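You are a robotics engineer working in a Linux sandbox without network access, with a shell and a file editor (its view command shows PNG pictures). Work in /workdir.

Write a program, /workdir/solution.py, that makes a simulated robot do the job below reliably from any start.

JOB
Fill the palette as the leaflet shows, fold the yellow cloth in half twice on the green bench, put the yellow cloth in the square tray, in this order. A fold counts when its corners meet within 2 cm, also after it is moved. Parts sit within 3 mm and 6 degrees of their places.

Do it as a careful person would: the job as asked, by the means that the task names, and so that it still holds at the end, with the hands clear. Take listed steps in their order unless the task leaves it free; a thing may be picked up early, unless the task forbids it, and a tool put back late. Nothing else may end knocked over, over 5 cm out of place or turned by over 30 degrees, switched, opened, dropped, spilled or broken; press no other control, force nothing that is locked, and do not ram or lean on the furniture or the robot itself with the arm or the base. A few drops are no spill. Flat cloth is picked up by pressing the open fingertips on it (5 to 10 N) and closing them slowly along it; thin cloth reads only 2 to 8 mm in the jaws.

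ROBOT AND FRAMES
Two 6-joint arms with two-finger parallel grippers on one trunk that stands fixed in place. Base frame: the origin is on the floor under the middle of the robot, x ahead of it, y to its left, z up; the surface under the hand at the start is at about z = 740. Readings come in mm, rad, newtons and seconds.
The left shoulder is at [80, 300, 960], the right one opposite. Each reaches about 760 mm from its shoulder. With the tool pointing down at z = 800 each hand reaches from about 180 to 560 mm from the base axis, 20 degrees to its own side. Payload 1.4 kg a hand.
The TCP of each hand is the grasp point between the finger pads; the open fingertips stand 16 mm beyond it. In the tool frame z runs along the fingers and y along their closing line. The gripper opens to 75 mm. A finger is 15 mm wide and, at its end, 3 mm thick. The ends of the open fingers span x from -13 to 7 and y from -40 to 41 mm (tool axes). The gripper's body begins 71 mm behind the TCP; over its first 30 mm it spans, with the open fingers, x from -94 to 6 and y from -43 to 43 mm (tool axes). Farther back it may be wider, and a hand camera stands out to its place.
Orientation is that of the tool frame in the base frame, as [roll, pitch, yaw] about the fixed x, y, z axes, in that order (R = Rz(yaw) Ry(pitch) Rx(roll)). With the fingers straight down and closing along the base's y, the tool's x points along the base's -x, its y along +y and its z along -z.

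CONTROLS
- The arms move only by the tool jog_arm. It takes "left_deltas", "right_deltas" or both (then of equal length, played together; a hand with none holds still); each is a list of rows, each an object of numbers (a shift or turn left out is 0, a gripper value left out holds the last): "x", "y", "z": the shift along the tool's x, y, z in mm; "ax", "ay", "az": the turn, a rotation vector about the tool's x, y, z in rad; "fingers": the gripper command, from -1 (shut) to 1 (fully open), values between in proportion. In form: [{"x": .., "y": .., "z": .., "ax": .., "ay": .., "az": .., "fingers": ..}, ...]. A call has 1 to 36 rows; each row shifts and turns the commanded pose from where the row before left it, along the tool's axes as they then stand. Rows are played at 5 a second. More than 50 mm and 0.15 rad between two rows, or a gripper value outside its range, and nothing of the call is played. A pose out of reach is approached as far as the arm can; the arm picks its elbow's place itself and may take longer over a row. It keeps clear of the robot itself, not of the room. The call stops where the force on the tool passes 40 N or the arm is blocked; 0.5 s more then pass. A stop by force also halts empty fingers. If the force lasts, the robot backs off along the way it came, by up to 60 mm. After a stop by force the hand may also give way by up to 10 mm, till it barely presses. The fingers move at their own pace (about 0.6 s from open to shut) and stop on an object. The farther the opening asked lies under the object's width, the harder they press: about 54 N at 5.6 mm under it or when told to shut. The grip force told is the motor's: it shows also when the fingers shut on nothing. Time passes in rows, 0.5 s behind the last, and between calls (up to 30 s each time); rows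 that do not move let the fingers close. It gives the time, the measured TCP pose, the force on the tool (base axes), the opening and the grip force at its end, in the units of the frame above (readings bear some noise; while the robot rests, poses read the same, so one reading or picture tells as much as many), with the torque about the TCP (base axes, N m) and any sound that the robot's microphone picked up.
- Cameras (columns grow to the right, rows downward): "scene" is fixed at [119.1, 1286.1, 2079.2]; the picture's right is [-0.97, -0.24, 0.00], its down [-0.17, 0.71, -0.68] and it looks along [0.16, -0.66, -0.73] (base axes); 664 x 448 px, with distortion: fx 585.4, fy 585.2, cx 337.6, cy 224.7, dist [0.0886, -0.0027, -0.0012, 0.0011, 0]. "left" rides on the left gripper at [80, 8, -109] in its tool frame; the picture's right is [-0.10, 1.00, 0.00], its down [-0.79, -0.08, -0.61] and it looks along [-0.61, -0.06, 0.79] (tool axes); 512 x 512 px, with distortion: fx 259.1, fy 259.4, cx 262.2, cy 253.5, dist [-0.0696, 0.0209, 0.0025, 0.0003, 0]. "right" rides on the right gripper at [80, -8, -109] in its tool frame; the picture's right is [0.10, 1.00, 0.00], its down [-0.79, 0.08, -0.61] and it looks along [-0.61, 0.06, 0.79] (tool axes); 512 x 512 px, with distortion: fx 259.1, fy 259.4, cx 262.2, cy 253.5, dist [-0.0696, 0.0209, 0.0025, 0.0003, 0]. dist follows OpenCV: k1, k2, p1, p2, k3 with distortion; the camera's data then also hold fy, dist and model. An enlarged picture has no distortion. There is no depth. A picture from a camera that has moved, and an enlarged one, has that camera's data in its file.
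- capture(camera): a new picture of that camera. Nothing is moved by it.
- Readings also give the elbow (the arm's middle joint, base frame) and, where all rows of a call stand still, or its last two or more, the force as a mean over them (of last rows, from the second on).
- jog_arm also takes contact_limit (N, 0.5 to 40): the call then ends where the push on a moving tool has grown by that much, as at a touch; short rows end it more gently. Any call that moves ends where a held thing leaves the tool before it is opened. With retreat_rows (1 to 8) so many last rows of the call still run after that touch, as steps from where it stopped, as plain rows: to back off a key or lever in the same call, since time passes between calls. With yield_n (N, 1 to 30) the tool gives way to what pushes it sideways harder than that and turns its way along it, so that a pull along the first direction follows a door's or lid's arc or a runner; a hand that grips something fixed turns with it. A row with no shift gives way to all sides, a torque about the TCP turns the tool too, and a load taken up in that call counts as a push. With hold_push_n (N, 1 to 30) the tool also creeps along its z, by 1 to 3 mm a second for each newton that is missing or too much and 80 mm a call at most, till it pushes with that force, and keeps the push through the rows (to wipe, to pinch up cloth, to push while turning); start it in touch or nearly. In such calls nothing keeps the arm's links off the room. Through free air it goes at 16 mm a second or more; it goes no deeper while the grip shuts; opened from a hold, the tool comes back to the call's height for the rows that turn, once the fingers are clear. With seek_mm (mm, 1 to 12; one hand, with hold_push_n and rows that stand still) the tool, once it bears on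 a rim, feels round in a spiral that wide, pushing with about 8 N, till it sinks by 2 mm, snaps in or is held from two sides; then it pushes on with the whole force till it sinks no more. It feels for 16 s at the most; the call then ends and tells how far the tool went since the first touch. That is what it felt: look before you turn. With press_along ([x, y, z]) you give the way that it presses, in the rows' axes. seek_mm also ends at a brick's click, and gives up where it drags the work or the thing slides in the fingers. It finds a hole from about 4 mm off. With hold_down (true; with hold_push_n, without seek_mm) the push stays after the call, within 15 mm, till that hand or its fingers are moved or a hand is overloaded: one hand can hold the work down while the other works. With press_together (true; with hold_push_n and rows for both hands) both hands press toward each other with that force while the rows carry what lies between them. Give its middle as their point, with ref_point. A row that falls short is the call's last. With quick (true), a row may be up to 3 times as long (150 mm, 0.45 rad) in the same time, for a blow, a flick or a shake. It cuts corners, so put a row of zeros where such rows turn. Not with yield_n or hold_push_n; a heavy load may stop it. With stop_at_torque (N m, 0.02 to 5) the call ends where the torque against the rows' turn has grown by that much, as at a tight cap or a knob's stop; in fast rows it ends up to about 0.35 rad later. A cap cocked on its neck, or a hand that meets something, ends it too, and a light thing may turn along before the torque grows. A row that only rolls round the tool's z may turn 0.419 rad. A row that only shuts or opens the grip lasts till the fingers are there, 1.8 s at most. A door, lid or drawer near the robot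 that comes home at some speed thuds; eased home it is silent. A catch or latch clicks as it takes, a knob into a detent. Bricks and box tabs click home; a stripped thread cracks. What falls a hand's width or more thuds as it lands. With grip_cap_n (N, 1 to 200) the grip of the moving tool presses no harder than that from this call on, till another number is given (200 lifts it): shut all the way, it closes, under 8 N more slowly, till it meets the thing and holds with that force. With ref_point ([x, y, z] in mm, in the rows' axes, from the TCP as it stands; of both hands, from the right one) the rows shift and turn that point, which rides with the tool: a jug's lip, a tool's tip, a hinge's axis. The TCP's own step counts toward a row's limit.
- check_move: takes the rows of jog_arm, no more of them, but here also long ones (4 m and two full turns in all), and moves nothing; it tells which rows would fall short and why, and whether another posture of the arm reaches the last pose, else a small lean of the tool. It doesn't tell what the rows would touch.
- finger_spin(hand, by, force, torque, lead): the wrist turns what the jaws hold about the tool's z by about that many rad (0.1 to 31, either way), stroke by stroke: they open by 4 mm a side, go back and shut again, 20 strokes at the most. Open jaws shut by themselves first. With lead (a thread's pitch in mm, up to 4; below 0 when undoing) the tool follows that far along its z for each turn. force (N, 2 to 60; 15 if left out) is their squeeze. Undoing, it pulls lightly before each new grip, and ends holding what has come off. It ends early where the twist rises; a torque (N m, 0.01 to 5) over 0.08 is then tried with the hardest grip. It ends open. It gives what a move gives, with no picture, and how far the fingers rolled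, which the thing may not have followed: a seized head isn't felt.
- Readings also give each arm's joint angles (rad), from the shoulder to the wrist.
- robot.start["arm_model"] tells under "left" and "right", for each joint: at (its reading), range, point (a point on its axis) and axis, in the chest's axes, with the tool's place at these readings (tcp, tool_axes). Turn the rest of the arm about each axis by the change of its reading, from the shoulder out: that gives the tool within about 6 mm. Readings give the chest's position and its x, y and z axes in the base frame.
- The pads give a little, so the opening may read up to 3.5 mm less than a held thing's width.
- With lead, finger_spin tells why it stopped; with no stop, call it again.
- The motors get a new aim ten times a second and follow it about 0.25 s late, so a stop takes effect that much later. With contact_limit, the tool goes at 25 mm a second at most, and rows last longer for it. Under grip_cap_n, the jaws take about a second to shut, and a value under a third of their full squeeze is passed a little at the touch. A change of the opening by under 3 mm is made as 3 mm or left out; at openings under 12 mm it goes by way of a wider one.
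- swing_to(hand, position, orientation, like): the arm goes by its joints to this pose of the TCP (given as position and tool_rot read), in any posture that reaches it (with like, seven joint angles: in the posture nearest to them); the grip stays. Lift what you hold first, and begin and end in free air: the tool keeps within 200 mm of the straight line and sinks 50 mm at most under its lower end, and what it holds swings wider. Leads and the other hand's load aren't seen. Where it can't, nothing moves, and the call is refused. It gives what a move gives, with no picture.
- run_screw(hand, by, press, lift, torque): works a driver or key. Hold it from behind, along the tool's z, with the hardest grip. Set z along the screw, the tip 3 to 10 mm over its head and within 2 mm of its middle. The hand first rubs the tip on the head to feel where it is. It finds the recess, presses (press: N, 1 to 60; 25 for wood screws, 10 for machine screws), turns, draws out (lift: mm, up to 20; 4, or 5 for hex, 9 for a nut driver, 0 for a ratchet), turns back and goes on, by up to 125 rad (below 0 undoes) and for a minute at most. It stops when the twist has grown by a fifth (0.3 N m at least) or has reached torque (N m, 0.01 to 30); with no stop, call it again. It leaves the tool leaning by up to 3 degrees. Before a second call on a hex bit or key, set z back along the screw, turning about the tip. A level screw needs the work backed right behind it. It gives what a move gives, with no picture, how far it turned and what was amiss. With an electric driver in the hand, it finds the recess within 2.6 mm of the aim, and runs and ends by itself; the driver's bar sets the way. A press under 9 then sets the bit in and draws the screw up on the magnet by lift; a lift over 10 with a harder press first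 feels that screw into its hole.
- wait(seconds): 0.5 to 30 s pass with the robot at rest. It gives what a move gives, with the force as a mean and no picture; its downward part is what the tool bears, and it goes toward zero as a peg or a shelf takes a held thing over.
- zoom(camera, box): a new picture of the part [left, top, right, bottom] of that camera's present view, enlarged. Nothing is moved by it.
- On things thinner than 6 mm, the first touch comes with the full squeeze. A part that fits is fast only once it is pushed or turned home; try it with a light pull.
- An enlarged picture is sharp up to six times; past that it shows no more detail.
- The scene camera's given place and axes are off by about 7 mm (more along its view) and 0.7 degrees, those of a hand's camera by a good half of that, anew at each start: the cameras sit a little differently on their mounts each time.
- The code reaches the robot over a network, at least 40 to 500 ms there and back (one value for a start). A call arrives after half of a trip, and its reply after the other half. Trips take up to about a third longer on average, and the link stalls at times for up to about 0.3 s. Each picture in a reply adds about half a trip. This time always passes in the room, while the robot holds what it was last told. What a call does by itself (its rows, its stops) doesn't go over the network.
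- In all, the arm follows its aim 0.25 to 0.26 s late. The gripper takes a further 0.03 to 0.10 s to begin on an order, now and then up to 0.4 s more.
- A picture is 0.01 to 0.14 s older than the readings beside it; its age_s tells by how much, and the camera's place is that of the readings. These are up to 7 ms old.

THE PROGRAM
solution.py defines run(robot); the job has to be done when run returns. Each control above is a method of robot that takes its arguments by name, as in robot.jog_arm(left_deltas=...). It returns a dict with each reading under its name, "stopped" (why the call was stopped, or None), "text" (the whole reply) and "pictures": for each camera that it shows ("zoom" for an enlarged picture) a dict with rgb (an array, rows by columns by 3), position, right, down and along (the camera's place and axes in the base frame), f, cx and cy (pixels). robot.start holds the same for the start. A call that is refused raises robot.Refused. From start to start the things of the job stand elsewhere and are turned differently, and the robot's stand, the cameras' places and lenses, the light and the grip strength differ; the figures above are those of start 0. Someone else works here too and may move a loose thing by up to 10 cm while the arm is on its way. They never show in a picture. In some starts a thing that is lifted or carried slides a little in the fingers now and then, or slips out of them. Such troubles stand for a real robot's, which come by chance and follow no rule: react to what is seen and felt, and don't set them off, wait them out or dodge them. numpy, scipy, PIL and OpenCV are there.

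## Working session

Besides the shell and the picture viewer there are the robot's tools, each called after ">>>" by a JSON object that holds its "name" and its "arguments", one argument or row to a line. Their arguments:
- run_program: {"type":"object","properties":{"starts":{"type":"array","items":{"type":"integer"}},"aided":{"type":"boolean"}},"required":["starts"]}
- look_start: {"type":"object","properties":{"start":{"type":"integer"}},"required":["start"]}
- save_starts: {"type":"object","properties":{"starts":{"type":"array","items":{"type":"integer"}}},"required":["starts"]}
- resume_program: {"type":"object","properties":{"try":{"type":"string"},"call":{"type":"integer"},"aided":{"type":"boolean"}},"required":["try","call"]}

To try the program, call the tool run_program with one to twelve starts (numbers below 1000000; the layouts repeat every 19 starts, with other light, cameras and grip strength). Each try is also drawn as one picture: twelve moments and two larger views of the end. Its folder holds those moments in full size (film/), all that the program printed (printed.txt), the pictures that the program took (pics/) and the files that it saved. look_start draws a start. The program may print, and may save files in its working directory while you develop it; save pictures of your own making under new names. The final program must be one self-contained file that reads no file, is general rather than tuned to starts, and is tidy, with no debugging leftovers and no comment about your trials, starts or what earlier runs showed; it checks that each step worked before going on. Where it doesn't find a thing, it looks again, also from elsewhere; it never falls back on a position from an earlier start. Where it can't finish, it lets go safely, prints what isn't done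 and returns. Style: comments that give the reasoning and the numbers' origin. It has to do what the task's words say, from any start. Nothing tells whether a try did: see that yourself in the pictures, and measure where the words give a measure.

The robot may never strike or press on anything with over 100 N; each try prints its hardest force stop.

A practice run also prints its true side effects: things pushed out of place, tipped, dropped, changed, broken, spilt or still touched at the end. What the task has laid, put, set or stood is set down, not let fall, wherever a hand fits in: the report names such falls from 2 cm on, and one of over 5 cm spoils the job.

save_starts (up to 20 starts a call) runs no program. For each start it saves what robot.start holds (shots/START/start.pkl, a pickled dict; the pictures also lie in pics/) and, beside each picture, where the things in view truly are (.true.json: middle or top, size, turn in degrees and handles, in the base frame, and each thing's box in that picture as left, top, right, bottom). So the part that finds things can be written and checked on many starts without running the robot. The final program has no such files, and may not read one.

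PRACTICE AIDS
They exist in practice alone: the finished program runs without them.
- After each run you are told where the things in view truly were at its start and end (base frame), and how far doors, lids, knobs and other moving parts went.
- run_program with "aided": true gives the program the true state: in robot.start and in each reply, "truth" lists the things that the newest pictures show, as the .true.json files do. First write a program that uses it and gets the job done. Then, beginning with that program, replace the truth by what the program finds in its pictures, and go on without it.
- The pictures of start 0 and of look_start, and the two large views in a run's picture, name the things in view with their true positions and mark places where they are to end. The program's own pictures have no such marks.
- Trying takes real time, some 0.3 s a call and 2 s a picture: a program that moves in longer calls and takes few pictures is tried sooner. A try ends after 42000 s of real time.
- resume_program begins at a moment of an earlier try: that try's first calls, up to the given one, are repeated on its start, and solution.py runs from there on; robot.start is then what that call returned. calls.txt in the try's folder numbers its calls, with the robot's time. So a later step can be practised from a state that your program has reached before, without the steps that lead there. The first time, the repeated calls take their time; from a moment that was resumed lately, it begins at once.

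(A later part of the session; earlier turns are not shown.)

```bash
cd /workdir; cat src/40_pans.py
```

```text
# ------------------------------------------------------------------ finding the pans

# What the leaflet shows: the wells' colours in the order of WELLS (the far row first, each row
# ending at the mixing dishes), and the order of its numbered steps.
WELL_COLOURS = ["yellow", "orange", "red", "purple", "blue", "green", "brown", "black"]
STEPS = ["orange", "yellow", "purple", "red", "green", "blue", "black", "brown"]
# A pan's frame lies in the middle of its top, which is a slab of paint inside a white rim.
PAINT_HALF = np.array([11.5, 17.5])
PAINT = box_points(np.r_[2 * PAINT_HALF, 1.0])
SHELL = box_points(PAN - UP) - UP
MIDDLE = -UP * PAN / 2
PAINT_MISS = 0.12  # a whole paint's outline fits to 0.06 mm; one that is partly hidden misses by twice that or more
# The paints under white light: hue in degrees, and saturation. Brown is a dark orange.
PAINTS = {"red": (0, 0.70), "orange": (23, 0.66), "yellow": (52, 0.75),
          "green": (130, 0.48), "blue": (226, 0.66), "purple": (280, 0.52)}


class Pan:
    """A pan's pose, its paint's hue and brightness; without a hue, only its white shell was seen."""

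    def __init__(self, T, hue=None, shade=0.0):
        self.pose, self.hue, self.shade = T, hue, shade
        self.middle = apply(T, MIDDLE)
        self.standing = int(np.abs(T[2, :3]).argmax())  # which of its axes is the upright one
        self.up = T[:3, self.standing] * np.sign(T[2, self.standing])
        self.upright = T[2, 2] > 0.75

    def gap(self, points):
        """How far the nearest of some points is from the pan."""
        return norm(np.maximum(np.abs(apply(inverse(self.pose), points) - MIDDLE) - PAN / 2, 0)).min()


def hue_of(colour):
    return "orange" if colour == "brown" else colour


def paint_masks(view):
    """Masks that may hold a paint, with its hue's name; the limits vary, since the light does."""
    colour = blur(view.colour, 0.8)
    hue, saturation = hue_and_saturation(colour)
    for name, (middle, usual) in PAINTS.items():
        in_hue = np.abs((hue - middle + 180) % 360 - 180) < (18 if middle > 90 else 11)
        for share in (0.5, 0.7, 0.85):
            yield name, in_hue & (saturation > share * usual)
    grey = np.ptp(colour, axis=2) < 8 + 0.06 * colour[..., 1]
    for limit in (60, 85, 115, 150):
        yield "black", grey & (colour[..., 1] < limit)


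def hull_points(contour):
    """Evenly spaced points on a contour's convex hull."""
    hull = cv2.convexHull(contour)[:, 0].astype(float)
    closed = np.vstack([hull, hull[:1]])
    run = np.r_[0, np.cumsum(norm(np.diff(closed, axis=0)))]
    return np.column_stack([np.interp(np.linspace(0, run[-1], 80, endpoint=False), run, closed[:, k]) for k in (0, 1)])


def paint_edge(view, contour, reach):
    """Points near a contour's convex hull where paint meets white rim, and their outward normals."""
    points = hull_points(contour)
    outward = unit(np.roll(points, -2, axis=0) - np.roll(points, 2, axis=0))[:, ::-1] * [1, -1]
    outward *= np.sign(((points - points.mean(0)) * outward).sum(1))[:, None]
    # Each paint is dark in at least one of the three colours.
    offset, _ = find_edges(blur(view.colour.min(2), 1.0), points, outward, max(2.0, reach))
    return points + outward * offset[:, None], outward


def outline_misses(view, T, model, outline):
    """How far (pixels) points of an outline lie outside that of a convex body at T in the camera's frame."""
    corners = view.pixels(apply(T, model))
    corners = corners[cv2.convexHull(corners.astype(np.float32), returnPoints=False)[:, 0]]
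    outward = unit(np.roll(corners, -1, axis=0) - corners)[:, ::-1] * [1, -1]
    return (outline @ outward.T - (corners * outward).sum(1)).max(1)


def fit_outline(view, guess, model, outline, free=range(6)):
    """The pose (base frame) at which a body has that outline, and the mean miss in mm.

    `free` tells which of its shifts along and turns about x, y and z are unknown.
    """
    to_camera = inverse(view.pose)
    scale = view.focal[0] / max(100.0, apply(to_camera, guess[:3, 3])[2])

    def moved(x):
        change = np.eye(6)[:, list(free)] @ (x - 100)  # the offset keeps the solver's probing steps at a micron
        return pose(guess[:3, 3] + change[:3], rot(change[3:] / 20) @ guess[:3, :3])

    fit = least_squares(lambda x: outline_misses(view, to_camera @ moved(x), model, outline) / scale,
                        np.full(len(free), 100.0), loss="soft_l1", f_scale=0.15, diff_step=1e-5, max_nfev=40)
    return moved(fit.x), np.minimum(np.abs(fit.fun), 2).mean()


def paint_pose(view, outline):
    """The pose of the pan whose paint has that outline, and the mean miss."""
    quad = cv2.convexHull(outline.astype(np.float32))
    for slack in np.arange(0.01, 0.2, 0.01):
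        corners = cv2.approxPolyDP(quad, slack * cv2.arcLength(quad, True), True)[:, 0]
        if len(corners) <= 4:
            break
    if len(corners) != 4:
        return None, np.inf
    # Which sides are the long ones, and which way the face slopes, is settled by the best fit.
    guesses = []
    for first in (0, 1):
        rays = view.local_rays(np.roll(corners[::-1], first, axis=0))[:, :2].copy()
        flat = np.column_stack([CORNERS * PAINT_HALF, np.zeros(4)])
        for turn, shift in zip(*cv2.solvePnPGeneric(flat, rays, np.eye(3), None, flags=cv2.SOLVEPNP_IPPE)[1:3]):
            if np.isfinite(turn).all():
                guesses.append(view.pose @ pose(shift[:, 0], rot(turn[:, 0])))
        guesses += [lying_flat(T, T[2, 3]) for T in guesses[-1:]]
    fits = [fit_outline(view, T, PAINT, outline) for T in guesses]
    return min((fit for fit in fits if faces_camera(view, fit[0])), key=lambda fit: fit[1], default=(None, np.inf))


def faces_camera(view, T):
    return T[:3, 2] @ (view.pose[:3, 3] - T[:3, 3]) > 0


def pans_in(view, near=None, within=np.inf):
    """The pans whose whole paint shows in an enlarged picture; only those `within` mm of a point if one is given."""
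    clear, found = view.clear_of_hand(0), []
    height = BENCH + 25 if near is None else near[2]
    for name, mask in paint_masks(view):
        mask = cv2.morphologyEx(mask.astype(np.uint8), cv2.MORPH_OPEN, np.ones((3, 3), np.uint8))
        for contour in cv2.findContours(mask, cv2.RETR_LIST, cv2.CHAIN_APPROX_NONE)[0]:
            area, middle = cv2.contourArea(contour), contour[:, 0].mean(0)
            if area < 300 or area < 0.9 * cv2.contourArea(cv2.convexHull(contour)) or not view.inside(contour[:, 0]).all():
                continue
            place = view.on_plane(middle, height)
            scale = view.focal[0] / apply(inverse(view.pose), place)[2]  # pixels a mm
            if not 150 < area / scale ** 2 < 1500 or not sample(clear & (mask > 0), middle[None])[0]:
                continue
            if near is not None and norm(place - near) > within:
                continue
            if any(norm(middle - view.project(pan.pose[:3, 3])) < 6 * scale for pan in found):
                continue
            outline, outward = paint_edge(view, contour, 0.8 * scale)
            inner = np.median(view.colour[cv2.drawContours(np.zeros_like(mask), [contour], 0, 1, -1) > 0], axis=0)
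            white = np.percentile(sample(view.colour.min(2), outline + outward * 0.9 * scale), 75)
            if white > 1.3 * inner.min():
                T, miss = paint_pose(view, outline)
                if miss < PAINT_MISS and BENCH - 6 < apply(T, SHELL)[:, 2].min() < height + 15:
                    found.append(Pan(T, name, inner.max() / white))
    return found


def follow_paint(view, T):
    """The pose of a pan that is known to within 3 mm, or None. Unlike the search by colour, this also works in deep shade."""
    scale = view.focal[0] / apply(inverse(view.pose), T[:3, 3])[2]
    for reach, free in ((3.0, (0, 1, 5)), (1.5, range(6)), (0.7, range(6))):
        outline, _ = paint_edge(view, view.project(apply(T, PAINT)).astype(np.float32), reach * scale)
        T, miss = fit_outline(view, T, PAINT, outline, free)
    return T if miss < PAINT_MISS else None


def white_shell(view, near, others):
    """The pan at a place that shows little or no paint, taken to face away from the camera; or None."""
    scale = view.focal[0] / apply(inverse(view.pose), near)[2]
    pale = hue_and_saturation(blur(view.colour, 0.8))[1] < 0.25
    hidden = ~view.clear_of_hand()
    for other in others:
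        if norm(other.middle - near) < 80:
            hidden |= view.silhouette(apply(inverse(view.pose) @ other.pose, box_points(PAN)), 1.5 * scale)
    body = ~hidden & ~ndimage.binary_opening(np.any(materials(view), axis=0), iterations=2)
    body = cv2.morphologyEx(body.astype(np.uint8), cv2.MORPH_OPEN, np.ones((9, 9), np.uint8))
    in_the_open, fits = depth_inside(~hidden, 1 / scale) > 2, []
    for contour in cv2.findContours(body, cv2.RETR_EXTERNAL, cv2.CHAIN_APPROX_NONE)[0]:
        outline = hull_points(contour)
        centre, outline = outline.mean(0), outline[sample(in_the_open, outline) > 0.5]
        area = cv2.drawContours(np.zeros_like(body), [cv2.convexHull(contour)], 0, 1, -1) > 0
        if 400 < area.sum() / scale ** 2 < 2400 and pale[area].mean() > 0.4 and norm(centre - view.project(near)) < 20 * scale and len(outline) > 40:
            # On its side, on its end or upside down; on the bench, the board or the palette.
            for axis, lying in enumerate([rot_y(np.pi / 2), rot_x(np.pi / 2), rot_x(np.pi)]):
                for floor in (0, 9, 16):
                    middle = view.on_plane(centre, BENCH + floor + PAN[axis] / 2)
                    guesses = [pose(middle, rot_z(yaw) @ lying) for yaw in np.arange(0, np.pi, 0.2)]
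                    guess = min(guesses, key=lambda T: np.abs(outline_misses(view, inverse(view.pose) @ T, SHELL - MIDDLE, outline)).mean())
                    fits.append(fit_outline(view, guess, SHELL - MIDDLE, outline, (0, 1, 5)))
    T, miss = min(fits, key=lambda fit: fit[1], default=(None, np.inf))
    if miss > 0.8:
        return None
    return Pan(T @ pose(R=rot_x(np.pi * faces_camera(view, T))) @ pose(-MIDDLE))


def seat(palette, colour):
    """The pose of a pan that sits in its well."""
    return palette @ pose(WELLS[WELL_COLOURS.index(colour)] + UP * (PAN[2] - WELL_DEPTH))


def pan_spots(bench, arm):
    """Places in an arm's reach where something of a pan's size stands, the likeliest first."""
    points, spots = bench.grid.points(BENCH + 20), []
    depth = depth_inside(bench.small, bench.grid.cell) * (norm(points[..., :2] - arm.base[:2]) < 680)
    while depth.max() > 5.5 and len(spots) < 16:
        cell = np.unravel_index(depth.argmax(), depth.shape)
        spots.append(points[cell])
        depth[norm(points - points[cell]) < 30] = 0
    return spots


def pans_at(rig, bench, spot, known, first=0.0):
    """The pans besides the known ones that show from close above a spot; a bare shell is looked at from three sides."""
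    pans, shell = [], None
    for turn in (0.0, 1.3, -1.3):
        if not hover(rig, bench, rig.left, spot, 205, first + turn):
            break
        view = rig.look(rig.left, spot, 135)
        pans += [pan for pan in pans_in(view) if all(norm(pan.middle - other.middle) > 15 for other in known + pans)]
        if any(norm(pan.middle - spot) < 26 for pan in pans):
            return pans
        shell = shell or white_shell(view, spot - UP * 6, known + pans)
        if shell is None:
            break
    return pans + [shell] * (shell is not None)


def loose_pans(rig, bench, count, turn):
    """Looks closely at all that may be a pan, till so many are found."""
    pans = []
    for spot in pan_spots(bench, rig.left):
        if len(pans) < count and all(norm(pan.middle - spot) > 26 for pan in pans):
            pans += pans_at(rig, bench, spot, pans, turn)
    return pans
```

```bash
cd /workdir; cat src/45_fill.py src/50_tray.py
```

```text
# ------------------------------------------------------------------ filling the palette

GRIP_DEPTH = 8.0    # of the fingertips under a pan's top; a seated pan stands 10 mm proud
CARRY = BENCH + 58  # with the fingertips this high, a held pan just clears the others
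SLOPE = 0.14        # of a pan as it enters its well: its low corner lies 3.6 mm or more under the others
ROLL = 1.1          # turned this far, a pan topples onto its next face (from 0.97 rad on)


def finger_points(opening):
    """Points on the last 26 mm of both fingers, in tool axes (see FINGER)."""
    return np.array([[x, side * (opening / 2 + y), 16 - back] for side in (-1, 1) for back in (0, 8, 16, 26)
                     for x in np.linspace(-4 - 0.8 * back, 6, 4) for y in (0, 2.5 + 0.15 * back)])


def nearest_twin(T, to):
    """Of the poses in which a pan looks the same, or its bare shell does, the nearest to another."""
    twins = [T @ pose(MIDDLE, turn) @ pose(-MIDDLE) for turn in (np.eye(3), rot_z(np.pi), rot_x(np.pi), rot_y(np.pi))]
    return max(twins, key=lambda twin: np.trace(twin[:3, :3].T @ to[:3, :3]))


def sits(T, seat_pose):
    """Whether a pan is in its place: the job allows 3 mm and 6 degrees."""
    miss = inverse(seat_pose) @ nearest_twin(T, seat_pose)
    return T[2, 2] > 0 and norm(miss[:3, 3]) < 3 and norm(rot_vector(miss[:3, :3])) < 5 * DEG


class Filler:
    """Brings the pans into their wells with the left hand."""

    def __init__(self, rig, palette):
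        self.rig, self.arm, self.palette = rig, rig.left, palette
        self.bench, self.seated, self.loose = None, [], []
        self.held = None    # the held pan's pose in the tool's frame
        self.origin = None  # where it was taken from
        self.uncovered = 0  # how often the cloth was moved

    # ---- planning

    def gap(self, T, opening, own):
        """How far the fingers are from the other pans and the cloth at a pose; 0 where the hand can't go."""
        fingers = apply(T, finger_points(opening))
        local = apply(inverse(self.palette), fingers)
        floor = np.where(within(local[:, 0], local[:, 1], PALETTE_HALF), PALETTE_TOP - 2.5, BENCH + 1.5)
        if np.any(fingers[:, 2] < floor) or not self.bench.allows(self.arm, T):
            return 0.0
        others = [pan for pan in self.loose if pan is not own] + [Pan(seat(self.palette, colour)) for colour in self.seated]
        to_cloth = self.bench.grid.sample(self.bench.to_cloth, fingers[fingers[:, 2] < BENCH + 25]).min(initial=20)
        return min([to_cloth] + [pan.gap(fingers) for pan in others if norm(pan.middle - T[:3, 3]) < 90])

    def grips(self, pan, most_lean):
        """Ways to pinch a pan by two opposite faces: (cost, the tool's pose in the pan's frame, the axis pinched)."""
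        for lean in np.arange(-0.55, 0.66, 0.05):
            # A leant fingertip reaches deeper with one of its corners, which lie 5 mm off its middle.
            depth = GRIP_DEPTH - 5 * abs(np.sin(lean)) if pan.upright else min(PAN[pan.standing] / 2, 13)
            tips = pan.middle + pan.up * (PAN[pan.standing] / 2 - depth)
            for axis in {0, 1, 2} - {pan.standing} if abs(lean) < most_lean else ():
                for across in (pan.pose[:3, axis], -pan.pose[:3, axis]):
                    T = on_tips(tips, np.column_stack([np.cross(pan.up, across), across, -pan.up]) @ rot_y(lean))
                    gap = self.gap(T, PAN[axis] + 10, pan)
                    if gap > 1 and self.arm.slack(shifted(T, pan.up * 30)) > 0.03:
                        yield abs(lean) + self.strain(T, gap), inverse(pan.pose) @ T, axis

    def strain(self, T, gap):
        return 0.1 * max(0, 6 - gap) + 2 * max(0, 0.2 - self.arm.slack(T))

    def best_move(self, pan, goals, most_lean):
        """The cheapest (grip, axis, goal) that takes a pan to one of goals(axis), or None."""
        moves = []
        for cost, grip, axis in self.grips(pan, most_lean):
            for extra, goal in goals(axis):
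                gap = min(self.gap(goal @ grip, PAN[axis] + more, pan) for more in (0, 5))
                if gap > 3 and self.arm.slack(shifted(goal @ grip, UP * 25)) > 0.03:
                    moves.append((cost + extra + self.strain(goal @ grip, gap), grip, axis, goal))
        return min(moves, key=lambda move: move[0])[1:] if moves else None

    def free_spot(self, pan):
        """A bare place on the bench where the arm can take a pan from all sides."""
        points = self.bench.grid.points(BENCH)
        room = depth_inside(self.bench.bare, self.bench.grid.cell)
        for other in self.loose:
            if other is not pan:
                room = np.minimum(room, norm(points - other.middle) - 20)
        score = np.minimum(room, 70) - 0.3 * np.abs(norm(points[..., :2] - self.arm.base[:2]) - 350) - 0.02 * norm(points - pan.middle)
        score[points[..., 0] < 270] = -np.inf
        return points[np.unravel_index(score.argmax(), score.shape)]

    def resting_goals(self, pan, axis, spot):
        """Poses to set a pan down at a spot: as it lies, or, better, rolled toward having its paint up."""
        across = pan.pose[:3, axis]
        levelled = np.column_stack([across, np.cross(pan.up, across), pan.up]).T @ pan.pose[:3, :3]
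        turns = [(0.0 if pan.upright else 3.0, levelled)]
        if not pan.upright and axis != 2:
            turns += [(0.0, rot_x(roll) @ levelled) for roll in (ROLL, -ROLL) if (rot_x(roll) @ levelled)[2, 2] > levelled[2, 2] + 0.4]
        # With the jaws closing toward the shoulder, the wrist is free to lean far to either side.
        for cost, R in turns:
            for yaw in heading(spot - self.arm.base) + np.array([0, np.pi]):
                T = pose(spot, rot_z(yaw) @ R) @ pose(-MIDDLE)
                yield cost, shifted(T, UP * (BENCH + 0.5 - apply(T, box_points(PAN))[:, 2].min()))

    # ---- looking

    def sight(self, expected, painted=True, span=75):
        """The pose of a pan that lies about as expected, or None."""
        view = self.rig.look(self.arm, expected[:3, 3], span)
        T = follow_paint(view, expected) if painted else None
        if T is None:
            middle = apply(expected, MIDDLE)
            others = [pan for pan in self.loose if norm(pan.middle - middle) > 14]
            pans = pans_in(view, expected[:3, 3], 14) or [white_shell(view, middle, others) if expected[2, 2] < 0.75 else None]
            T = pans[0].pose if pans[0] else None
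        return None if T is None else nearest_twin(T, expected)

    def sight_seat(self, colour, pan):
        """Where a picture from close above shows a colour's seat, with a pan hiding part of the palette."""
        filled = [WELL_COLOURS.index(each) for each in self.seated]
        view = self.rig.look(self.arm, seat(self.palette, colour)[:3, 3] + 30 * self.arm.pose[:3, 0], 210)
        hidden = view.silhouette(apply(inverse(view.pose) @ pan, box_points(PAN)), 6)
        # Seen with the hand turned another way, the palette may seem to lie a few mm off.
        for offset in ([0, 0, 0], [4, 0, 0], [-4, 0, 0], [0, 4, 0], [0, -4, 0]):
            seen = fit_palette(view, self.palette @ pose(offset), filled, hidden)
            if seen is not None:
                self.palette = lying_flat(view.pose @ seen, PALETTE_TOP)
                return seat(view.pose @ seen, colour)
        raise Disturbed("the palette isn't where it was")

    def check_palette(self):
        """Finds the palette anew and notes which pans sit in it; gives those that lie on it otherwise."""
        rig, arm = self.rig, self.arm
        filled = [WELL_COLOURS.index(each) for each in self.seated]
        for distance, turn in ((260, 0.0), (340, 0.7), (400, -0.7)):
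            hover(rig, self.bench, arm, self.palette[:3, 3], distance, turn)
            view = rig.look(arm)
            seen = search_palette(view, filled, self.palette)
            if seen is not None:
                break
        else:
            raise Disturbed("the palette is nowhere to be seen")
        self.palette = lying_flat(view.pose @ seen, PALETTE_TOP)
        hover(rig, self.bench, arm, apply(self.palette, WELLS.mean(0)), 250, 0.0)
        view = rig.look(arm)
        seen = fit_palette(view, self.palette, filled)
        palette, pans = self.palette if seen is None else view.pose @ seen, []
        for x in (-60, 8, 70):
            for y in (28, -28):
                view = rig.look(arm, apply(palette, [x, y, 5]), 120)
                pans += [pan for pan in pans_in(view) if all(norm(pan.middle - other.middle) > 15 for other in pans)]
        homes = {colour: pan for colour in STEPS for pan in pans if pan.hue == hue_of(colour) and sits(pan.pose, seat(palette, colour))}
        self.seated = [colour for colour in STEPS if colour in homes]
        # An empty well looks like black paint that is nearer to the camera, behind which lies the well's middle.
        empty = lambda pan: pan.hue == "black" and norm(apply(palette, WELLS) - view.on_plane(view.project(pan.pose[:3, 3]), PALETTE_TOP)).min() < 6
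        return [pan for pan in pans if pan not in homes.values() and not empty(pan)
                and within(*apply(inverse(palette), pan.middle)[:2], PALETTE_HALF)]

    def take_stock(self, on_palette):
        """Finds all loose pans; where some are missing, it looks from other sides and under the cloth."""
        for turn in (0.0, 0.9, -0.9):
            self.bench = survey(self.rig, self.palette)
            count = len(STEPS) - len(self.seated)
            self.loose = on_palette + loose_pans(self.rig, self.bench, count - len(on_palette), turn)
            note('stock', len(self.loose), self.rig.robot.time, self.rig.robot.calls, *['\n   ' + s for s in pan_errs(self.loose)])
            if len(self.loose) >= count:
                return
            if turn > 0 or (turn == 0 and not self.uncovered):
                self.uncover()

    def uncover(self):
        """Moves the cloth; from the second time on it is lifted, since a dragged cloth may take a pan along."""
        self.uncovered += 1
        draw_cloth_aside(self.rig, self.bench, 20 if self.uncovered == 1 else 170)

    # ---- moving

    def travel(self, T, **options):
        self.rig.move(self.arm, above(self.arm, CARRY), above(self.arm, CARRY, T), T, **options)

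    def pick(self, pan, grip, width):
        rig, arm, T = self.rig, self.arm, pan.pose
        self.travel(shifted(T @ grip, pan.up * 24), opening=width + (10 if pan.upright else 24))
        for _ in range(3):
            T = self.sight(T, pan.hue is not None)
            if T is None:
                raise Disturbed("a pan isn't where it was")
            # The picture tells the pan's place and heading better than its slope.
            T = pose(T[:3, 3], rot(pan.up * (rot_vector(T[:3, :3] @ pan.pose[:3, :3].T) @ pan.up)) @ pan.pose[:3, :3])
            if norm((T @ grip)[:3, 3] + pan.up * 24 - arm.pose[:3, 3]) < 7:
                break
            rig.move(arm, shifted(T @ grip, pan.up * 24))
        rig.move(arm, shifted(T @ grip, pan.up * 14), opening=width + 10)
        rig.settle({arm: shifted(T @ grip, pan.up * 14)}, 1.2, 2)
        rig.move(arm, T @ grip, step=7)
        rig.settle({arm: T @ grip}, 1.0, 2)
        held = inverse(arm.pose) @ T
        rig.fingers([arm], 0)
        if abs(arm.width - width + 1.5) > 3.5:  # the pads give by about 1.5 mm
            raise Disturbed("the jaws didn't close on a pan")
        self.held, self.origin = held, T
        self.loose.remove(pan)
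        rig.move(arm, shifted(arm.pose, pan.up * 12), step=12)

    def set_down(self, goal):
        rig, arm = self.rig, self.arm
        self.travel(shifted(goal, UP * 8) @ inverse(self.held))
        rig.move(arm, goal @ inverse(self.held), step=4)
        self.let_go(14)

    def let_go(self, more):
        self.held = None
        self.rig.fingers([self.arm], min(JAW, self.arm.width + 1.5 + more))
        self.rig.move(self.arm, above(self.arm, tips_of(self.arm.pose)[2] + 26, self.arm.pose), step=13)

    def insert(self, colour, goal):
        """The joints' friction leaves 1 mm of error, more than a well's play. So the pan goes in corner
        first, 2.5 mm clear of the walls, slides against them and is set straight there."""
        rig, arm = self.rig, self.arm

        def tool(corner, slope, outward, height):
            pivot = at_height(corner * PAN[:2] / 2, -PAN[2])
            turn = rot(slope * np.array([-corner[1], corner[0], 0]))
            return goal @ pose(pivot + at_height(corner * outward, height), turn) @ pose(-pivot) @ inverse(self.held)

        for attempt in range(4):
            self.travel(shifted(goal, UP * (WELL_DEPTH + 13)) @ inverse(self.held))
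            T = self.sight(arm.pose @ self.held, span=60)
            if T is None:
                raise Disturbed("the pan doesn't show in the fingers")
            self.held, goal = inverse(arm.pose) @ T, nearest_twin(self.sight_seat(colour, T), goal)
            corners = sorted(CORNERS, key=lambda corner: -arm.slack(tool(corner, SLOPE, 0, 0)))
            corner = corners[attempt]
            start = tool(corner, SLOPE, -2.5, WELL_DEPTH + 3)
            rig.move(arm, start, step=10)
            rig.settle({arm: start}, 0.9, 2)
            stages = [(SLOPE, -2.5, WELL_DEPTH - 4), (SLOPE, 2, WELL_DEPTH - 4.5), (SLOPE / 2, 2, WELL_DEPTH - 5.5), (0, 1.5, 0), (0, 0, -2.5)]
            rig.play({arm: [tool(corner, *stage) for stage in stages]}, step=2.5, loaded=True)
            # Fingertips that hold the pan low meet the palette first; the pan then drops the rest.
            short = (arm.pose @ self.held)[2, 3] - goal[2, 3]
            tips = apply(arm.pose, finger_points(arm.width))[:, 2].min() - (goal[2, 3] - PAN[2] + WELL_DEPTH)
            note('  down', corner, 'held', self.held[:3, 3], apply(inverse(goal), (arm.pose @ self.held)[:3, 3]), round(tips, 1), arm.force)
            if short < 4 or (tips < 1.5 and short < 6):
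                break
        else:
            raise Disturbed("a pan doesn't go into its well")
        self.let_go(5)
        T = self.sight(goal)
        if T is None or not sits(T, self.sight_seat(colour, T)):
            raise Disturbed("a pan doesn't sit in its well")
        self.seated.append(colour)

    def recover(self):
        """Frees the hand: a pan that is still in it goes back to where it was."""
        if self.held is not None and self.arm.width > 12:
            try:
                self.set_down(self.origin)
            except Disturbed:
                pass
        self.let_go(10)

    # ---- the steps

    def shift(self, pan):
        """Sets a pan down where it is easy to reach, and turns its paint up if it can."""
        spot = self.free_spot(pan)
        if pan.upright and norm(pan.middle - spot) < 25:
            raise Disturbed("the hand can't get at a well")
        move = self.best_move(pan, lambda axis: self.resting_goals(pan, axis, spot), 0.7)
        if move is None:
            if self.bench.grid.sample(self.bench.to_cloth, pan.middle[None])[0] < 45:
                self.uncover()
            raise Disturbed("the hand can't get at a pan")
        grip, axis, goal = move
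        note('shift', pan.hue, pan.middle, 'to', spot, 'axis', axis, 'up', round(pan.pose[2, 2], 2), round(goal[2, 2], 2), 'lean', round(np.arccos(-(pan.pose @ grip)[2, 2] * .99999) / DEG), round(np.arccos(-(goal @ grip)[2, 2] * .99999) / DEG), 'call', self.rig.robot.calls)
        self.pick(pan, grip, PAN[axis])
        self.set_down(goal)
        self.loose += pans_at(self.rig, self.bench, spot + UP * 20, self.loose)

    def advance(self):
        """Puts the next pan into its well, or does what has to be done for that."""
        colour = next(colour for colour in STEPS if colour not in self.seated)
        pans = sorted((pan for pan in self.loose if pan.hue == hue_of(colour)), key=lambda pan: -pan.shade)
        # Orange is about 1.1 times as bright as the rim beside it, brown 0.65 times.
        if colour == "orange" and len(pans) == 1 and pans[0].shade < 0.85 and "brown" not in self.seated:
            pans = []
        pans = pans or [pan for pan in self.loose if pan.hue is None]
        if not pans:
            raise Disturbed(f"the {colour} pan is missing")
        pan, goal = pans[0], seat(self.palette, colour)
        # Between the rows of wells the fingers have 26 mm, between neighbours in a row only 8.
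        seats = lambda axis: [(0.3 * (axis == 0), goal @ pose(R=rot_z(turn))) for turn in (0, np.pi)]
        move = self.best_move(pan, seats, 0.37) if pan.upright else None
        if move is None:
            return self.shift(pan)
        grip, axis, goal = move
        TAG[0] = colour; note('place', colour, pan.middle, 'axis', axis, 'lean', round(np.arccos(-grip[2, 2] * .99999) / DEG), 't', self.rig.robot.time, 'call', self.rig.robot.calls)
        self.pick(pan, grip, PAN[axis])
        self.insert(colour, goal)

    def fill(self):
        trouble = None
        for attempt in range(7):
            try:
                if attempt:
                    self.recover()
                TAG[0] = 'stock'; self.take_stock(self.check_palette() if self.bench else [])
                for _ in range(2 * len(STEPS)):
                    if len(self.seated) < len(STEPS):
                        self.advance()
                TAG[0] = 'check'; self.check_palette()
                if len(self.seated) == len(STEPS):
                    return
                note('TROUBLE check', self.seated)
            except Disturbed as error:
                trouble = error
                note('TROUBLE', error, self.rig.robot.calls, len(LOG))
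        raise GiveUp(str(trouble))


# ------------------------------------------------------------------ the tray

TRAY_HALF, TRAY_WALL = 110.0, 6.0
TRAY_FLOOR, TRAY_TOP = BENCH + 5, BENCH + 30


def find_tray(views):
    """The tray's pose at the height of its floor, turned by less than 45 degrees."""
    def shape(x, y):
        out = np.maximum(abs(x), abs(y)) - TRAY_HALF
        band, around = (out > -18) & (out < 0), (out >= 0) & (out < 18)
        return band / band.sum() - around / around.sum()

    # Upright walls stand where the pictures show wood both at their foot and at their top.
    grid = Bench.grid
    wood, other = np.zeros((2,) + grid.shape)
    for view in views:
        green, wooden, _ = materials(view)
        wood += view.from_above(wooden, grid, TRAY_TOP)
        other += np.maximum(view.from_above(green, grid, BENCH), view.from_above(green, grid, TRAY_TOP))
    score, T = match_shape(np.clip(wood, 0, 1) * np.clip(1 - other, 0, 1), grid, shape, 185, np.arange(-45, 45, 1.5) * DEG)
    if score < 0.55:
        raise Disturbed("the tray is nowhere to be seen")
    return shifted(T, UP * TRAY_FLOOR)


def tray_corners(tray):
    return apply(tray, np.column_stack([CORNERS * TRAY_HALF, np.zeros(4)]))


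def slide_tray(rig, bench, tray, by):
    """Takes the tray by its right wall, and slides it along the bench."""
    arm = rig.right
    wall = at_height(apply(tray, [0, TRAY_WALL / 2 - TRAY_HALF, 0]), TRAY_TOP - 14)
    T = stance(bench, arm, wall, heading(tray[:3, 1]))
    if T is None:
        raise Disturbed("the hand can't get at the tray")
    rig.move(arm, above(arm), above(arm, BENCH + 90, T), shifted(T, UP * 30), opening=32)
    rig.settle({arm: shifted(T, UP * 30)}, 2, 2)
    rig.move(arm, T, step=10)
    rig.fingers([arm], 0)
    held = 2 < arm.width < 10
    if held:
        rig.move(arm, shifted(T, by), step=15)
    rig.fingers([arm], 32)
    rig.move(arm, shifted(arm.pose, UP * 30), above(arm), step=25)
    if not held:
        raise Disturbed("the jaws didn't close on the tray")
```

```bash
cd /workdir; cat src/60_clothsee.py; cat exp/dev.py exp/cl.py exp/e15.py
```

```text
# ------------------------------------------------------------------ seeing the cloth

SIDE = 305.0           # of the square cloth, measured on pictures of it spread out
CLOTH_TOP = BENCH + 1.5


class Tip:
    """A point of the cloth's outline in one picture, as it would lie if it were flat on the bench."""

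    def __init__(self, view, one, other):
        """`one` and `other` are the outline's points on its two sides, from the tip outward."""
        lines = []
        for side in (one[3:], other[3:]):
            middle = side.mean(0)
            along = np.linalg.svd(side - middle)[2][0]
            lines.append((middle, along * np.sign(along @ (side[-1] - side[0]))))
        (a, self.first), (b, self.second) = lines
        meet = a + self.first * np.linalg.lstsq(np.column_stack([self.first, -self.second]), b - a, rcond=None)[0][0]
        self.blunt = norm(meet - one[0])
        self.bent = max(np.std(np.cross(side - middle, along)[:, 2]) for side, (middle, along) in zip((one[3:], other[3:]), lines))
        self.point = meet if self.blunt < 3 else one[0]
        self.inward = unit(self.first + self.second)
        self.angle = np.arccos(np.clip(self.first @ self.second, -1, 1))
        self.view, self.ray = view, unit(self.point - view.pose[:3, 3])
        # A real corner that lies flat is square, straight to 0.25 mm and sharp to 1.5 mm; the end of a fold is rounder.
        self.doubt = (abs(self.angle - np.pi / 2) / (35 * DEG) + max(0, self.bent - 0.25) / 0.5 + max(0, self.blunt - 1.5) / 1.5)


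def tips_in(view, reach=22):
    """The pointed parts of the cloth's outline, each judged by `reach` mm on both sides."""
    yellow = cv2.morphologyEx(materials(view)[2].astype(np.uint8), cv2.MORPH_OPEN, np.ones((2, 2), np.uint8))
    clear = cv2.erode(view.clear_of_hand().astype(np.uint8), np.ones((5, 5), np.uint8), borderValue=0)
    tips = []
    for contour in cv2.findContours(yellow, cv2.RETR_EXTERNAL, cv2.CHAIN_APPROX_NONE)[0]:
        if cv2.contourArea(contour) < 1000:
            continue
        pixels = ndimage.gaussian_filter1d(contour[:, 0].astype(float), 1.0, axis=0, mode="wrap")
        points = view.on_plane(pixels, CLOTH_TOP)
        run = np.r_[0, np.cumsum(norm(np.diff(points, axis=0)))]
        steps = np.arange(0, run[-1], 1.0)
        free = np.interp(steps, run, sample(clear, pixels)) > 0.99
        points = np.column_stack([np.interp(steps, run, column) for column in points.T])
        sense = np.sign(np.cross(points, np.roll(points, -1, axis=0))[:, 2].sum())
        turn = 0
        for span in (reach // 3, reach):
            back, ahead = points - np.roll(points, span, axis=0), np.roll(points, -span, axis=0) - points
            turn = turn + sense * np.arctan2(np.cross(back, ahead)[:, 2], (back * ahead).sum(1)) / 2
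        peaks = (turn == ndimage.maximum_filter1d(turn, reach, mode="wrap")) & (turn > 45 * DEG)
        for index in np.flatnonzero(peaks & ndimage.minimum_filter1d(free, reach + 1, mode="wrap")):
            sides = [(index + way * np.arange(reach)) % len(points) for way in (-1, 1)]
            tips.append(Tip(view, *(points[side[free[side]]] for side in sides)))
    return tips


class Corner:
    """Where the rays to some tips meet, and how doubtful it is that a real corner lies flat there."""

    def __init__(self, tips):
        across = [np.eye(3) - np.outer(tip.ray, tip.ray) for tip in tips]
        lowest = 0.003 * np.outer(UP, UP)  # a lone ray ends on the bench
        self.point = np.linalg.solve(sum(across) + lowest, sum(A @ tip.point for A, tip in zip(across, tips)) + lowest @ tips[0].point)
        self.miss = max(norm(A @ (self.point - tip.point)) for A, tip in zip(across, tips))
        self.height = self.point[2] - CLOTH_TOP
        self.inward = unit(sum(tip.inward for tip in tips))
        lone = len({tip.view.arm for tip in tips}) == 1
        self.doubt = np.median([tip.doubt for tip in tips]) + max(0, self.height - 6) / 15 + 0.7 * lone
        self.point[2] = BENCH


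class Cloth:
    """The cloth as pictures from several places show it."""

    grid = Grid((100, -600), (800, 600), 2.0)

    def __init__(self, views):
        grid = self.grid
        yellow, other = np.zeros((2,) + grid.shape)
        for view in views:
            mask = ndimage.binary_fill_holes(materials(view)[2])
            yellow += view.from_above(mask, grid, CLOTH_TOP)
            other += view.from_above(view.clear_of_hand(4) & ~mask, grid, CLOTH_TOP)
        self.mask = ndimage.binary_fill_holes(largest_part(ndimage.binary_opening(yellow > other + 0.4, iterations=2)))
        self.points = grid.points(BENCH)[self.mask]
        self.area = len(self.points) * grid.cell ** 2
        if self.area < 4000:
            raise Disturbed("the cloth is nowhere to be seen")
        self.middle = self.points.mean(0)
        self.whole = (yellow + other)[ndimage.binary_dilation(self.mask, iterations=2)].min() > 0.3
        to_cloth = depth_inside(~self.mask, grid.cell)
        tips = sorted((tip for view in views for tip in tips_in(view) if grid.sample(to_cloth, tip.point[None])[0] < 25), key=lambda tip: tip.doubt)
        self.corners = []
        while tips:
            same = [tips.pop(0)]
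            for tip in sorted(tips, key=lambda tip: norm(tip.point - same[0].point)):
                joined = Corner(same + [tip])
                if all(tip.view is not each.view for each in same) and tip.inward @ same[0].inward > 0.6 and joined.miss < 5 and -12 < joined.height < 50:
                    same.append(tip)
                    tips.remove(tip)
            if all(norm(Corner(same).point - corner.point) > 12 for corner in self.corners):
                self.corners.append(Corner(same))

    def frame(self):
        """The corners of the smallest rectangle round the cloth: near right, far right, far left, near left."""
        box = np.array([at_height(xy, BENCH) for xy in cv2.boxPoints(cv2.minAreaRect(self.points[:, :2].astype(np.float32)))])
        return np.array(sorted(box, key=lambda corner: heading(corner - box.mean(0))))

    def corner_near(self, point, within):
        return min((corner for corner in self.corners if norm(corner.point - point) < within), key=lambda corner: corner.doubt, default=None)


def see_cloth(rig, middle):
    """Both hands look down on the cloth, on its near part and on its far part."""
    draw_back(rig)
    for _ in range(3):
        views = []
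        for x in np.clip(middle[0] + np.array([-105, 10]), [255, 300], [400, 470]):
            places = {arm: np.array([x, np.clip(middle[1], -130, 130) + arm.side * 150, 1000]) for arm in rig.arms}
            rig.move_both({arm: [leaning(arm, place, 0.0)] for arm, place in places.items()}, opening=JAW)
            views += [rig.look(arm, middle, 470) for arm in rig.arms]
        cloth = Cloth(views)
        if cloth.whole and norm(cloth.middle - middle) < 110:
            break
        middle = cloth.middle
    return cloth


def sight_corner(rig, arm, point, inward, within):
    """A corner's place as a hand's own camera sees it from close by, or None."""
    tips = [tip for tip in tips_in(rig.look(arm, point, 140), 18) if norm(tip.point - point) < within and tip.inward @ inward > 0.7]
    tip = min(tips, key=lambda tip: tip.doubt + norm(tip.point - point) / 8, default=None)
    return tip and at_height(tip.point, BENCH)


def ends_of_cloth(view, middle, way, band):
    """How far the cloth reaches from a point against and along a level direction, judged within a band across it."""
    yellow = materials(view)[2]
    labels, _ = ndimage.label(yellow)
    yellow &= (np.bincount(labels.ravel()) > 2000)[labels]
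    clear = view.clear_of_hand(3)
    out, aside = np.arange(45, 215, 0.5), np.arange(*band, 2.0)
    lengths = []
    for sign in (-1, 1):
        points = at_height(middle, CLOTH_TOP) + aside[:, None, None] * np.cross(UP, way) + sign * out[:, None] * way
        pixels = view.project(points)
        last = ((sample(yellow, pixels) > 0.5) * np.arange(len(out))).max(1)
        beyond = pixels[np.arange(len(aside)), np.minimum(last + 8, len(out) - 1)]
        seen = (last > 0) & view.inside(beyond) & (sample(clear, beyond) > 0.9)
        if seen.mean() < 0.4:
            return None
        # Where the edge waves it stands higher and seems farther out, so the line keeps to the inner side.
        terms, ends, weights = np.column_stack([np.ones(seen.sum()), aside[seen]]), out[last[seen]], np.ones(seen.sum())
        for _ in range(30):
            line = np.linalg.lstsq(terms * weights[:, None], ends * weights, rcond=None)[0]
            miss = ends - terms @ line
            weights = np.sqrt(np.where(miss > 0, 0.35, 0.65) / np.maximum(abs(miss), 0.5))
        lengths.append(line[0])
    return lengths


# ---- dev helpers
import pickle,time,os,traceback
np.set_printoptions(precision=1,suppress=True,linewidth=200)
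LOG=[]; TAG=['']; TRUTH={}; LIMIT=[900,3,3000]; TROUBLES=[0]; T0=time.time()
class Spy:
    def __init__(s,robot): s.r=robot; s.start=robot.start; s.Refused=robot.Refused; s.time=robot.start.get('time',0); s.note(robot.start); s.last=robot.start
    def note(s,r):
        for t in r.get('truth') or []:
            if 'centre' in t: TRUTH[t['name']]=t
        s.time=r.get('time',s.time); s.last=r
        if 'time' in r: s.reading=r
    def __getattr__(s,n):
        f=getattr(s.r,n)
        def g(**k):
            s.calls=s.__dict__.get('calls',0)+1
            if s.time-s.start.get('time',0)>LIMIT[0] or time.time()-T0>LIMIT[2]: raise KeyboardInterrupt('watchdog time')
            if TROUBLES[0]>LIMIT[1]: raise KeyboardInterrupt('watchdog troubles')
            r=f(**k); s.note(r)
            if 'time' in r and 'yellow cloth' in TRUTH: print(s.calls,TAG[0],r['time'],r['left_position'],r['right_position'],r['left_gripper_width'],r['right_gripper_width'],r['left_ft_force'][2],r['right_ft_force'][2],TRUTH['yellow cloth']['own_corners'],file=open('trace.txt','a'))
            odd=[x for x in r if len(x)>22 and 'joint' not in x and 'times' not in x]
            if odd or r.get('stopped'): note('  call',s.calls,n,r.get('stopped'),[(x,r[x]) for x in odd])
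            return r
        return g
_look=Rig.look
def look(self,arm,*a):
    v=_look(self,arm,*a)
    LOG.append(dict(cam=arm.name,tag=TAG[0],pic=dict(rgb=v.rgb,f=v.focal[0],fy=v.focal[1],cx=v.centre[0],cy=v.centre[1],dist=v.dist),read=v.read,width=v.width,errors=arm.errors.copy(),given=arm.given_mount,wb=arm.white_balance,
        truth={k:dict(t) for k,t in TRUTH.items()},time=self.robot.time,call=self.robot.__dict__.get('calls',0),poses={a.name:a.pose for a in self.arms},widths={a.name:a.width for a in self.arms}))
    v.index=len(LOG)-1
    return v
Rig.look=look
def save(**k): pickle.dump(LOG,open('log.pkl','wb')); pickle.dump(k,open('state.pkl','wb'))
def true_pose(name):
    t=TRUTH[name]; return pose(t['centre'],rot_z(t['yaw']*DEG))
START=int(os.path.basename(os.getcwd()).split('start')[-1].split('_')[0]) if 'start' in os.path.basename(os.getcwd()) else -1
def setup(robot,fresh=False):
    "rig with the calibration cached for this start"
    robot=Spy(robot); f=f'/workdir/cal/{START}.pkl'
    if os.path.exists(f) and not fresh:
        c=pickle.load(open(f,'rb'))
        if 'left' not in robot.start.get('pictures',{}) or 'right' not in robot.start['pictures']:
            robot.start=dict(robot.wait(seconds=.5)); robot.start['pictures']={n:dict(p,rgb=np.zeros((512,512,3),'u1')) for n,p in c['pics'].items()}
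        rig=Rig(robot)
        for a in rig.arms: a.given_mount=c[a.name]['given']; a.set_errors(c[a.name]['errors']); a.white_balance=c[a.name]['wb']
        return rig,c['pal']
    rig=Rig(robot); TAG[0]='cal'; pal=calibrate(rig)
    pics={n:{k:v for k,v in robot.start['pictures'][n].items() if k!='rgb'} for n in ('left','right')}
    c={a.name:dict(given=a.given_mount,errors=a.errors,wb=a.white_balance) for a in rig.arms}|dict(pal=pal,pics=pics)
    pickle.dump(c,open('cal.pkl','wb'))
    try: pickle.dump(c,open(f,'wb'))
    except Exception as e: print('cannot cache',e)
    return rig,pal
def scene(rig,box=None,tag=None):
    p=(rig.robot.capture(camera='scene')['pictures']['scene'] if box is None else rig.robot.zoom(camera='scene',box=box)['pictures']['zoom'])
    LOG.append(dict(cam='scene',tag=tag or TAG[0],pic=p,truth={k:dict(t) for k,t in TRUTH.items()},time=rig.robot.time,call=rig.robot.calls))
def scene_at(rig,p,size=500,tag=None):
    c=rig.robot.start['pictures'].get('scene') or pickle.load(open(f'/workdir/shots/{START}/start.pkl','rb'))['pictures']['scene']
    q=apply(inverse(camera_pose(c)),p); u=q[:2]/q[2]*c['f']+[c['cx'],c['cy']]; h=size/2/q[2]*c['f']
    u=np.clip(u,h,[664-h,448-h]); scene(rig,[int(u[0]-h),int(u[1]-h),int(u[0]+h),int(u[1]+h)],tag)
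def own(): return np.array(TRUTH['yellow cloth']['own_corners'])
def run(robot):
    t0=time.time(); rig=None
    try:
        rig,pal=setup(robot); main(rig,pal)
    except (Exception,KeyboardInterrupt) as e:
        tb=traceback.extract_tb(e.__traceback__); print('EXC',repr(e)[:150],[(f.name,f.lineno) for f in tb][1:])
    finally:
        save(**STATE); print('real',round(time.time()-t0),rig and rig.robot.time)
STATE={}
def note(*a):
    TROUBLES[0]+=str(a[0]).startswith('TROUBLE'); print(*a,file=open('notes.txt','a'))
def pan_errs(pans):
    o=[]
    for p in pans:
        tn=min([k for k in TRUTH if 'paint' in k],key=lambda k:norm(p.middle-TRUTH[k]['centre'])); u=TRUTH[tn]
        o.append(f"{p.hue}/{tn.split()[0]} {p.middle-u['centre']} {np.arccos(p.pose[2,2])/DEG:.0f}/{u['tilt']} {p.shade:.2f}")
    return o
def report(tag):
    C=own(); t=TRUTH['yellow cloth']; D=sorted(norm(C[i]-C[j]) for i in range(4) for j in range(i))
    note(tag,C.astype(int).tolist(),'d',np.round(D).astype(int),t['lies_open'],t['top_z'])
    return D
def DEV_PANS(points):
    return np.any([norm(points[...,:2]-t['centre'][:2])<18 for k,t in TRUTH.items() if 'paint' in k],axis=0)
def see(F,mid):
    F.cloth=c=see_cloth(F.rig,mid); f=c.frame(); report('SEEN')
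    note('  area %.2f'%(c.area/SIDE**2),c.whole,norm(f-np.roll(f,1,0)),'call',F.rig.robot.calls,'log',len(LOG),'t',F.rig.robot.time)
    for k in c.corners: note('    ',k.point[:2],'h %.0f doubt %.1f true %.0f'%(k.height,k.doubt,norm(own()[:,:2]-k.point[:2]).min()))
    return c
import json
RNG=np.random.default_rng(START+1000*int(os.path.basename(os.getcwd())[:3]) if START>=0 else 0)
def DEV_PINCH(layers,corner):
    o,w=[[(-6,42),(8,32),(8,44)],[(-10,46),(8,40)],None,[(-12,62),(8,50)]][layers-1][RNG.integers(3 if layers==1 else 2)]
    return o,w,float(RNG.choice([5,9]))
def DEV_TRIAL(arm,corner,point,inward,**k):
    C=own(); s=np.sign(arm.pose[:3,1]@inward) or 1; H=apply(inverse(arm.pose),C)*[1,s,1]; H=H[np.argsort(norm(H))][:k['layers']]
    k=dict(k,tag=TAG[0],arm=arm.name[0],x=point[0],y=point[1],doubt=corner.doubt,w1=arm.width,log=len(LOG)-1)
    k={a:(round(float(b),1) if not isinstance(b,str) else b) for a,b in k.items()}; k['held']=H.round().astype(int).tolist()
    print(json.dumps(k),file=open('trials.txt','a')); note('  pinch',k['arm'],k['outer'],k['open'],k['force'],'w',k['w0'],k['w1'],k['held'])
class TrueCorner:
    def __init__(s,p,mid): s.point=at_height(p,BENCH); s.inward=unit(at_height(mid-p,0)); s.height=0; s.doubt=0
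def true_flat():
    C=own(); S=norm(C-np.roll(C,1,0)); m=C.mean(0)
    if S.min()<275 or TRUTH['yellow cloth']['lies_open']<0.92 or C[:,2].max()>756: return None
    C=sorted(C,key=lambda c:heading(c-m))
    return [TrueCorner(c,m) for c in C] if abs(heading(C[1]-C[0]))<0.3 else None
ORDER=[0,2,3,7,9,10,13,14,16,17,4,6]; N=ORDER.index(START) if START in ORDER else 0
def DEV_HEM(F,hem):
    out={}
    for arm in F.rig.arms:
        guess=np.array([hem,F.place[1]+arm.side*SIDE/2,BENCH]); true=min(own()[STATE['hem']],key=lambda p:norm(p-guess))
        seen=sight_corner(F.rig,arm,guess,unit([1,-arm.side,0]),55); F.rig.look(arm)
        note('  target',arm.name,None if seen is None else seen-guess,'true',true-guess,'log',len(LOG)-2); out[arm]=at_height(true,BENCH)
    return out
def DEV_FOLD2(): return [45,72][N%2],42
def ends():
    C=own(); I=np.argsort(C[:,1]); return I[:2],I[2:]
def DEV_RIM(F,arm,frame,way,away,aside):
    STATE.setdefault('ends',ends()); C=own()[STATE['ends'][0]]; p=at_height(C.mean(0),BENCH)+away*aside
    P=F.cloth.points; band=P[abs((P-p)@away)<8]; rim=p+way*(((band-p)@way).min()-1); note('  rim',rim,'corners',C.tolist())
    return rim
def DEV_TARGET(frame): return at_height(own()[STATE['ends'][1]].mean(0),BENCH)
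def DEV_TILT(attempt): return [[0.02,0.06,0.04,0.1],[0.06,0.02,0.04,0.1]][(N//2)%2][attempt]
def DEV_BOTH(before,rim):
    I=STATE['ends'][0]; return norm((own()-before)[I]).min()>22
def DEV_ARCS(): return [(0.8,0.3),(0.5,0.6)][::1 if (N//4)%2 else -1]
def DEV_EDGE(attempt): return [(12,40,0.03),(18,52,0.0)][(N//3+attempt)%2]
def DEV_HIGH(): return [50,85][(N//2)%2]
def corner_at(F,k):
    p=own()[k]; return F.cloth.corner_near(at_height(p,BENCH),14) or TrueCorner(p,F.cloth.middle)
def hem_good(I):
    C=own(); return norm(C[I[0]]-C[I[1]])>292 and min(abs(C[I,0][:,None]-np.delete(C,I,0)[:,0]).ravel())>255
def main(rig,pal):
    LIMIT[:]=[520,3,1700]; P=Filler(rig,pal)
    try: P.fill(); print('pans ok',round(rig.robot.time),round(time.time()-T0))
    except (Exception,KeyboardInterrupt) as e:
        print('pans',len(P.seated),repr(e)[:80],[(f.name,f.lineno) for f in traceback.extract_tb(e.__traceback__)][1:4]); LIMIT[:]=[1e4,99,1e5]; P.recover()
    note('PANS END',rig.robot.calls,len(LOG)); pal=P.palette; TROUBLES[0]=0
    LIMIT[:]=[rig.robot.time+400,3,time.time()-T0+2400]; F=Folder(rig,pal); L,R=rig.arms
    TAG[0]='room'; F.make_room()
    TAG[0]='spread0'; see(F,F.bench.grid.points(BENCH)[F.bench.cloth].mean(0))
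    l,r=corner_at(F,3),corner_at(F,2); small=[30,38][(N//2)%2]
    holds={L:Hold(l,np.pi/4,[18,32][N%2],34) if l.doubt<1.2 else Hold(l,opening=small,tilt=0.03),R:Hold(r,opening=small,tilt=0.04)}
    cost,g=F.grips_for(holds); note('PAIR',cost,[round(yaw_of(T)/DEG) for T in g.values()])
    F.take(g,holds); half=F.hang(F.place[0]-100)
    for how in [['plain','swing','drag'],['swing','drag','plain'],['drag','swing','plain']][N%3]:
        if 'laid' in STATE: F.hang(F.place[0]-100,half)
        STATE['laid']=how; F.lay_out(half,1,how)
        if hem_good([0,1]): break
    F.let_go(rig.arms)
    TAG[0]='spread1'; see(F,F.place); l,r=corner_at(F,0),corner_at(F,1); STATE['hem']=[2,3]
    aside=[40,25][(N//2)%2]
    if max(l.doubt,r.doubt)<2 and norm(l.point-r.point)>285:
        line=heading(r.point-l.point); l.inward,r.inward=level(line+np.pi/4),level(line+3*np.pi/4)
        holds={L:Hold(l,-np.pi/4,aside,36),R:Hold(r,np.pi/4,aside,36)}
    else:
        holds={L:Hold(l,opening=32),R:Hold(r,opening=32)}; cost,g=F.grips_for(holds); note('PAIR2',cost)
        F.take(g,holds); half=F.hang(F.place[0]+100); F.lay_out(half,-1,'plain'); F.let_go(rig.arms); TAG[0]='spread2'; see(F,F.place)
        l,r=corner_at(F,0),corner_at(F,1); line=heading(r.point-l.point); l.inward,r.inward=level(line+np.pi/4),level(line+3*np.pi/4)
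        if norm(l.point-r.point)<260: print('not flat'); return
        holds={L:Hold(l,-np.pi/4,40,40),R:Hold(r,np.pi/4,40,40)}
    TAG[0]='fold1'; F.fold_once(holds)
    c=see(F,F.place-[70,0,0]); D=report('FOLD1'); print('fold1',np.round(D[:2]))
    if D[1]>60: return
    TAG[0]='fold2'; F.fold_again(c.frame())
    c=see(F,F.place+[-70,70,0]); D=report('FOLD2'); print('fold2',np.round(D[-1]))
    if D[-1]>80: return
    TAG[0]='tray'; rig.move(L,above(L),parked(L)); F.put_in_tray(c.frame())
    rig.move(R,above(R)); hover(rig,F.bench,R,F.tray[:3,3],330); rig.look(R,F.tray[:3,3],300); print('tray',np.round(report('TRAY')[-1]))
```

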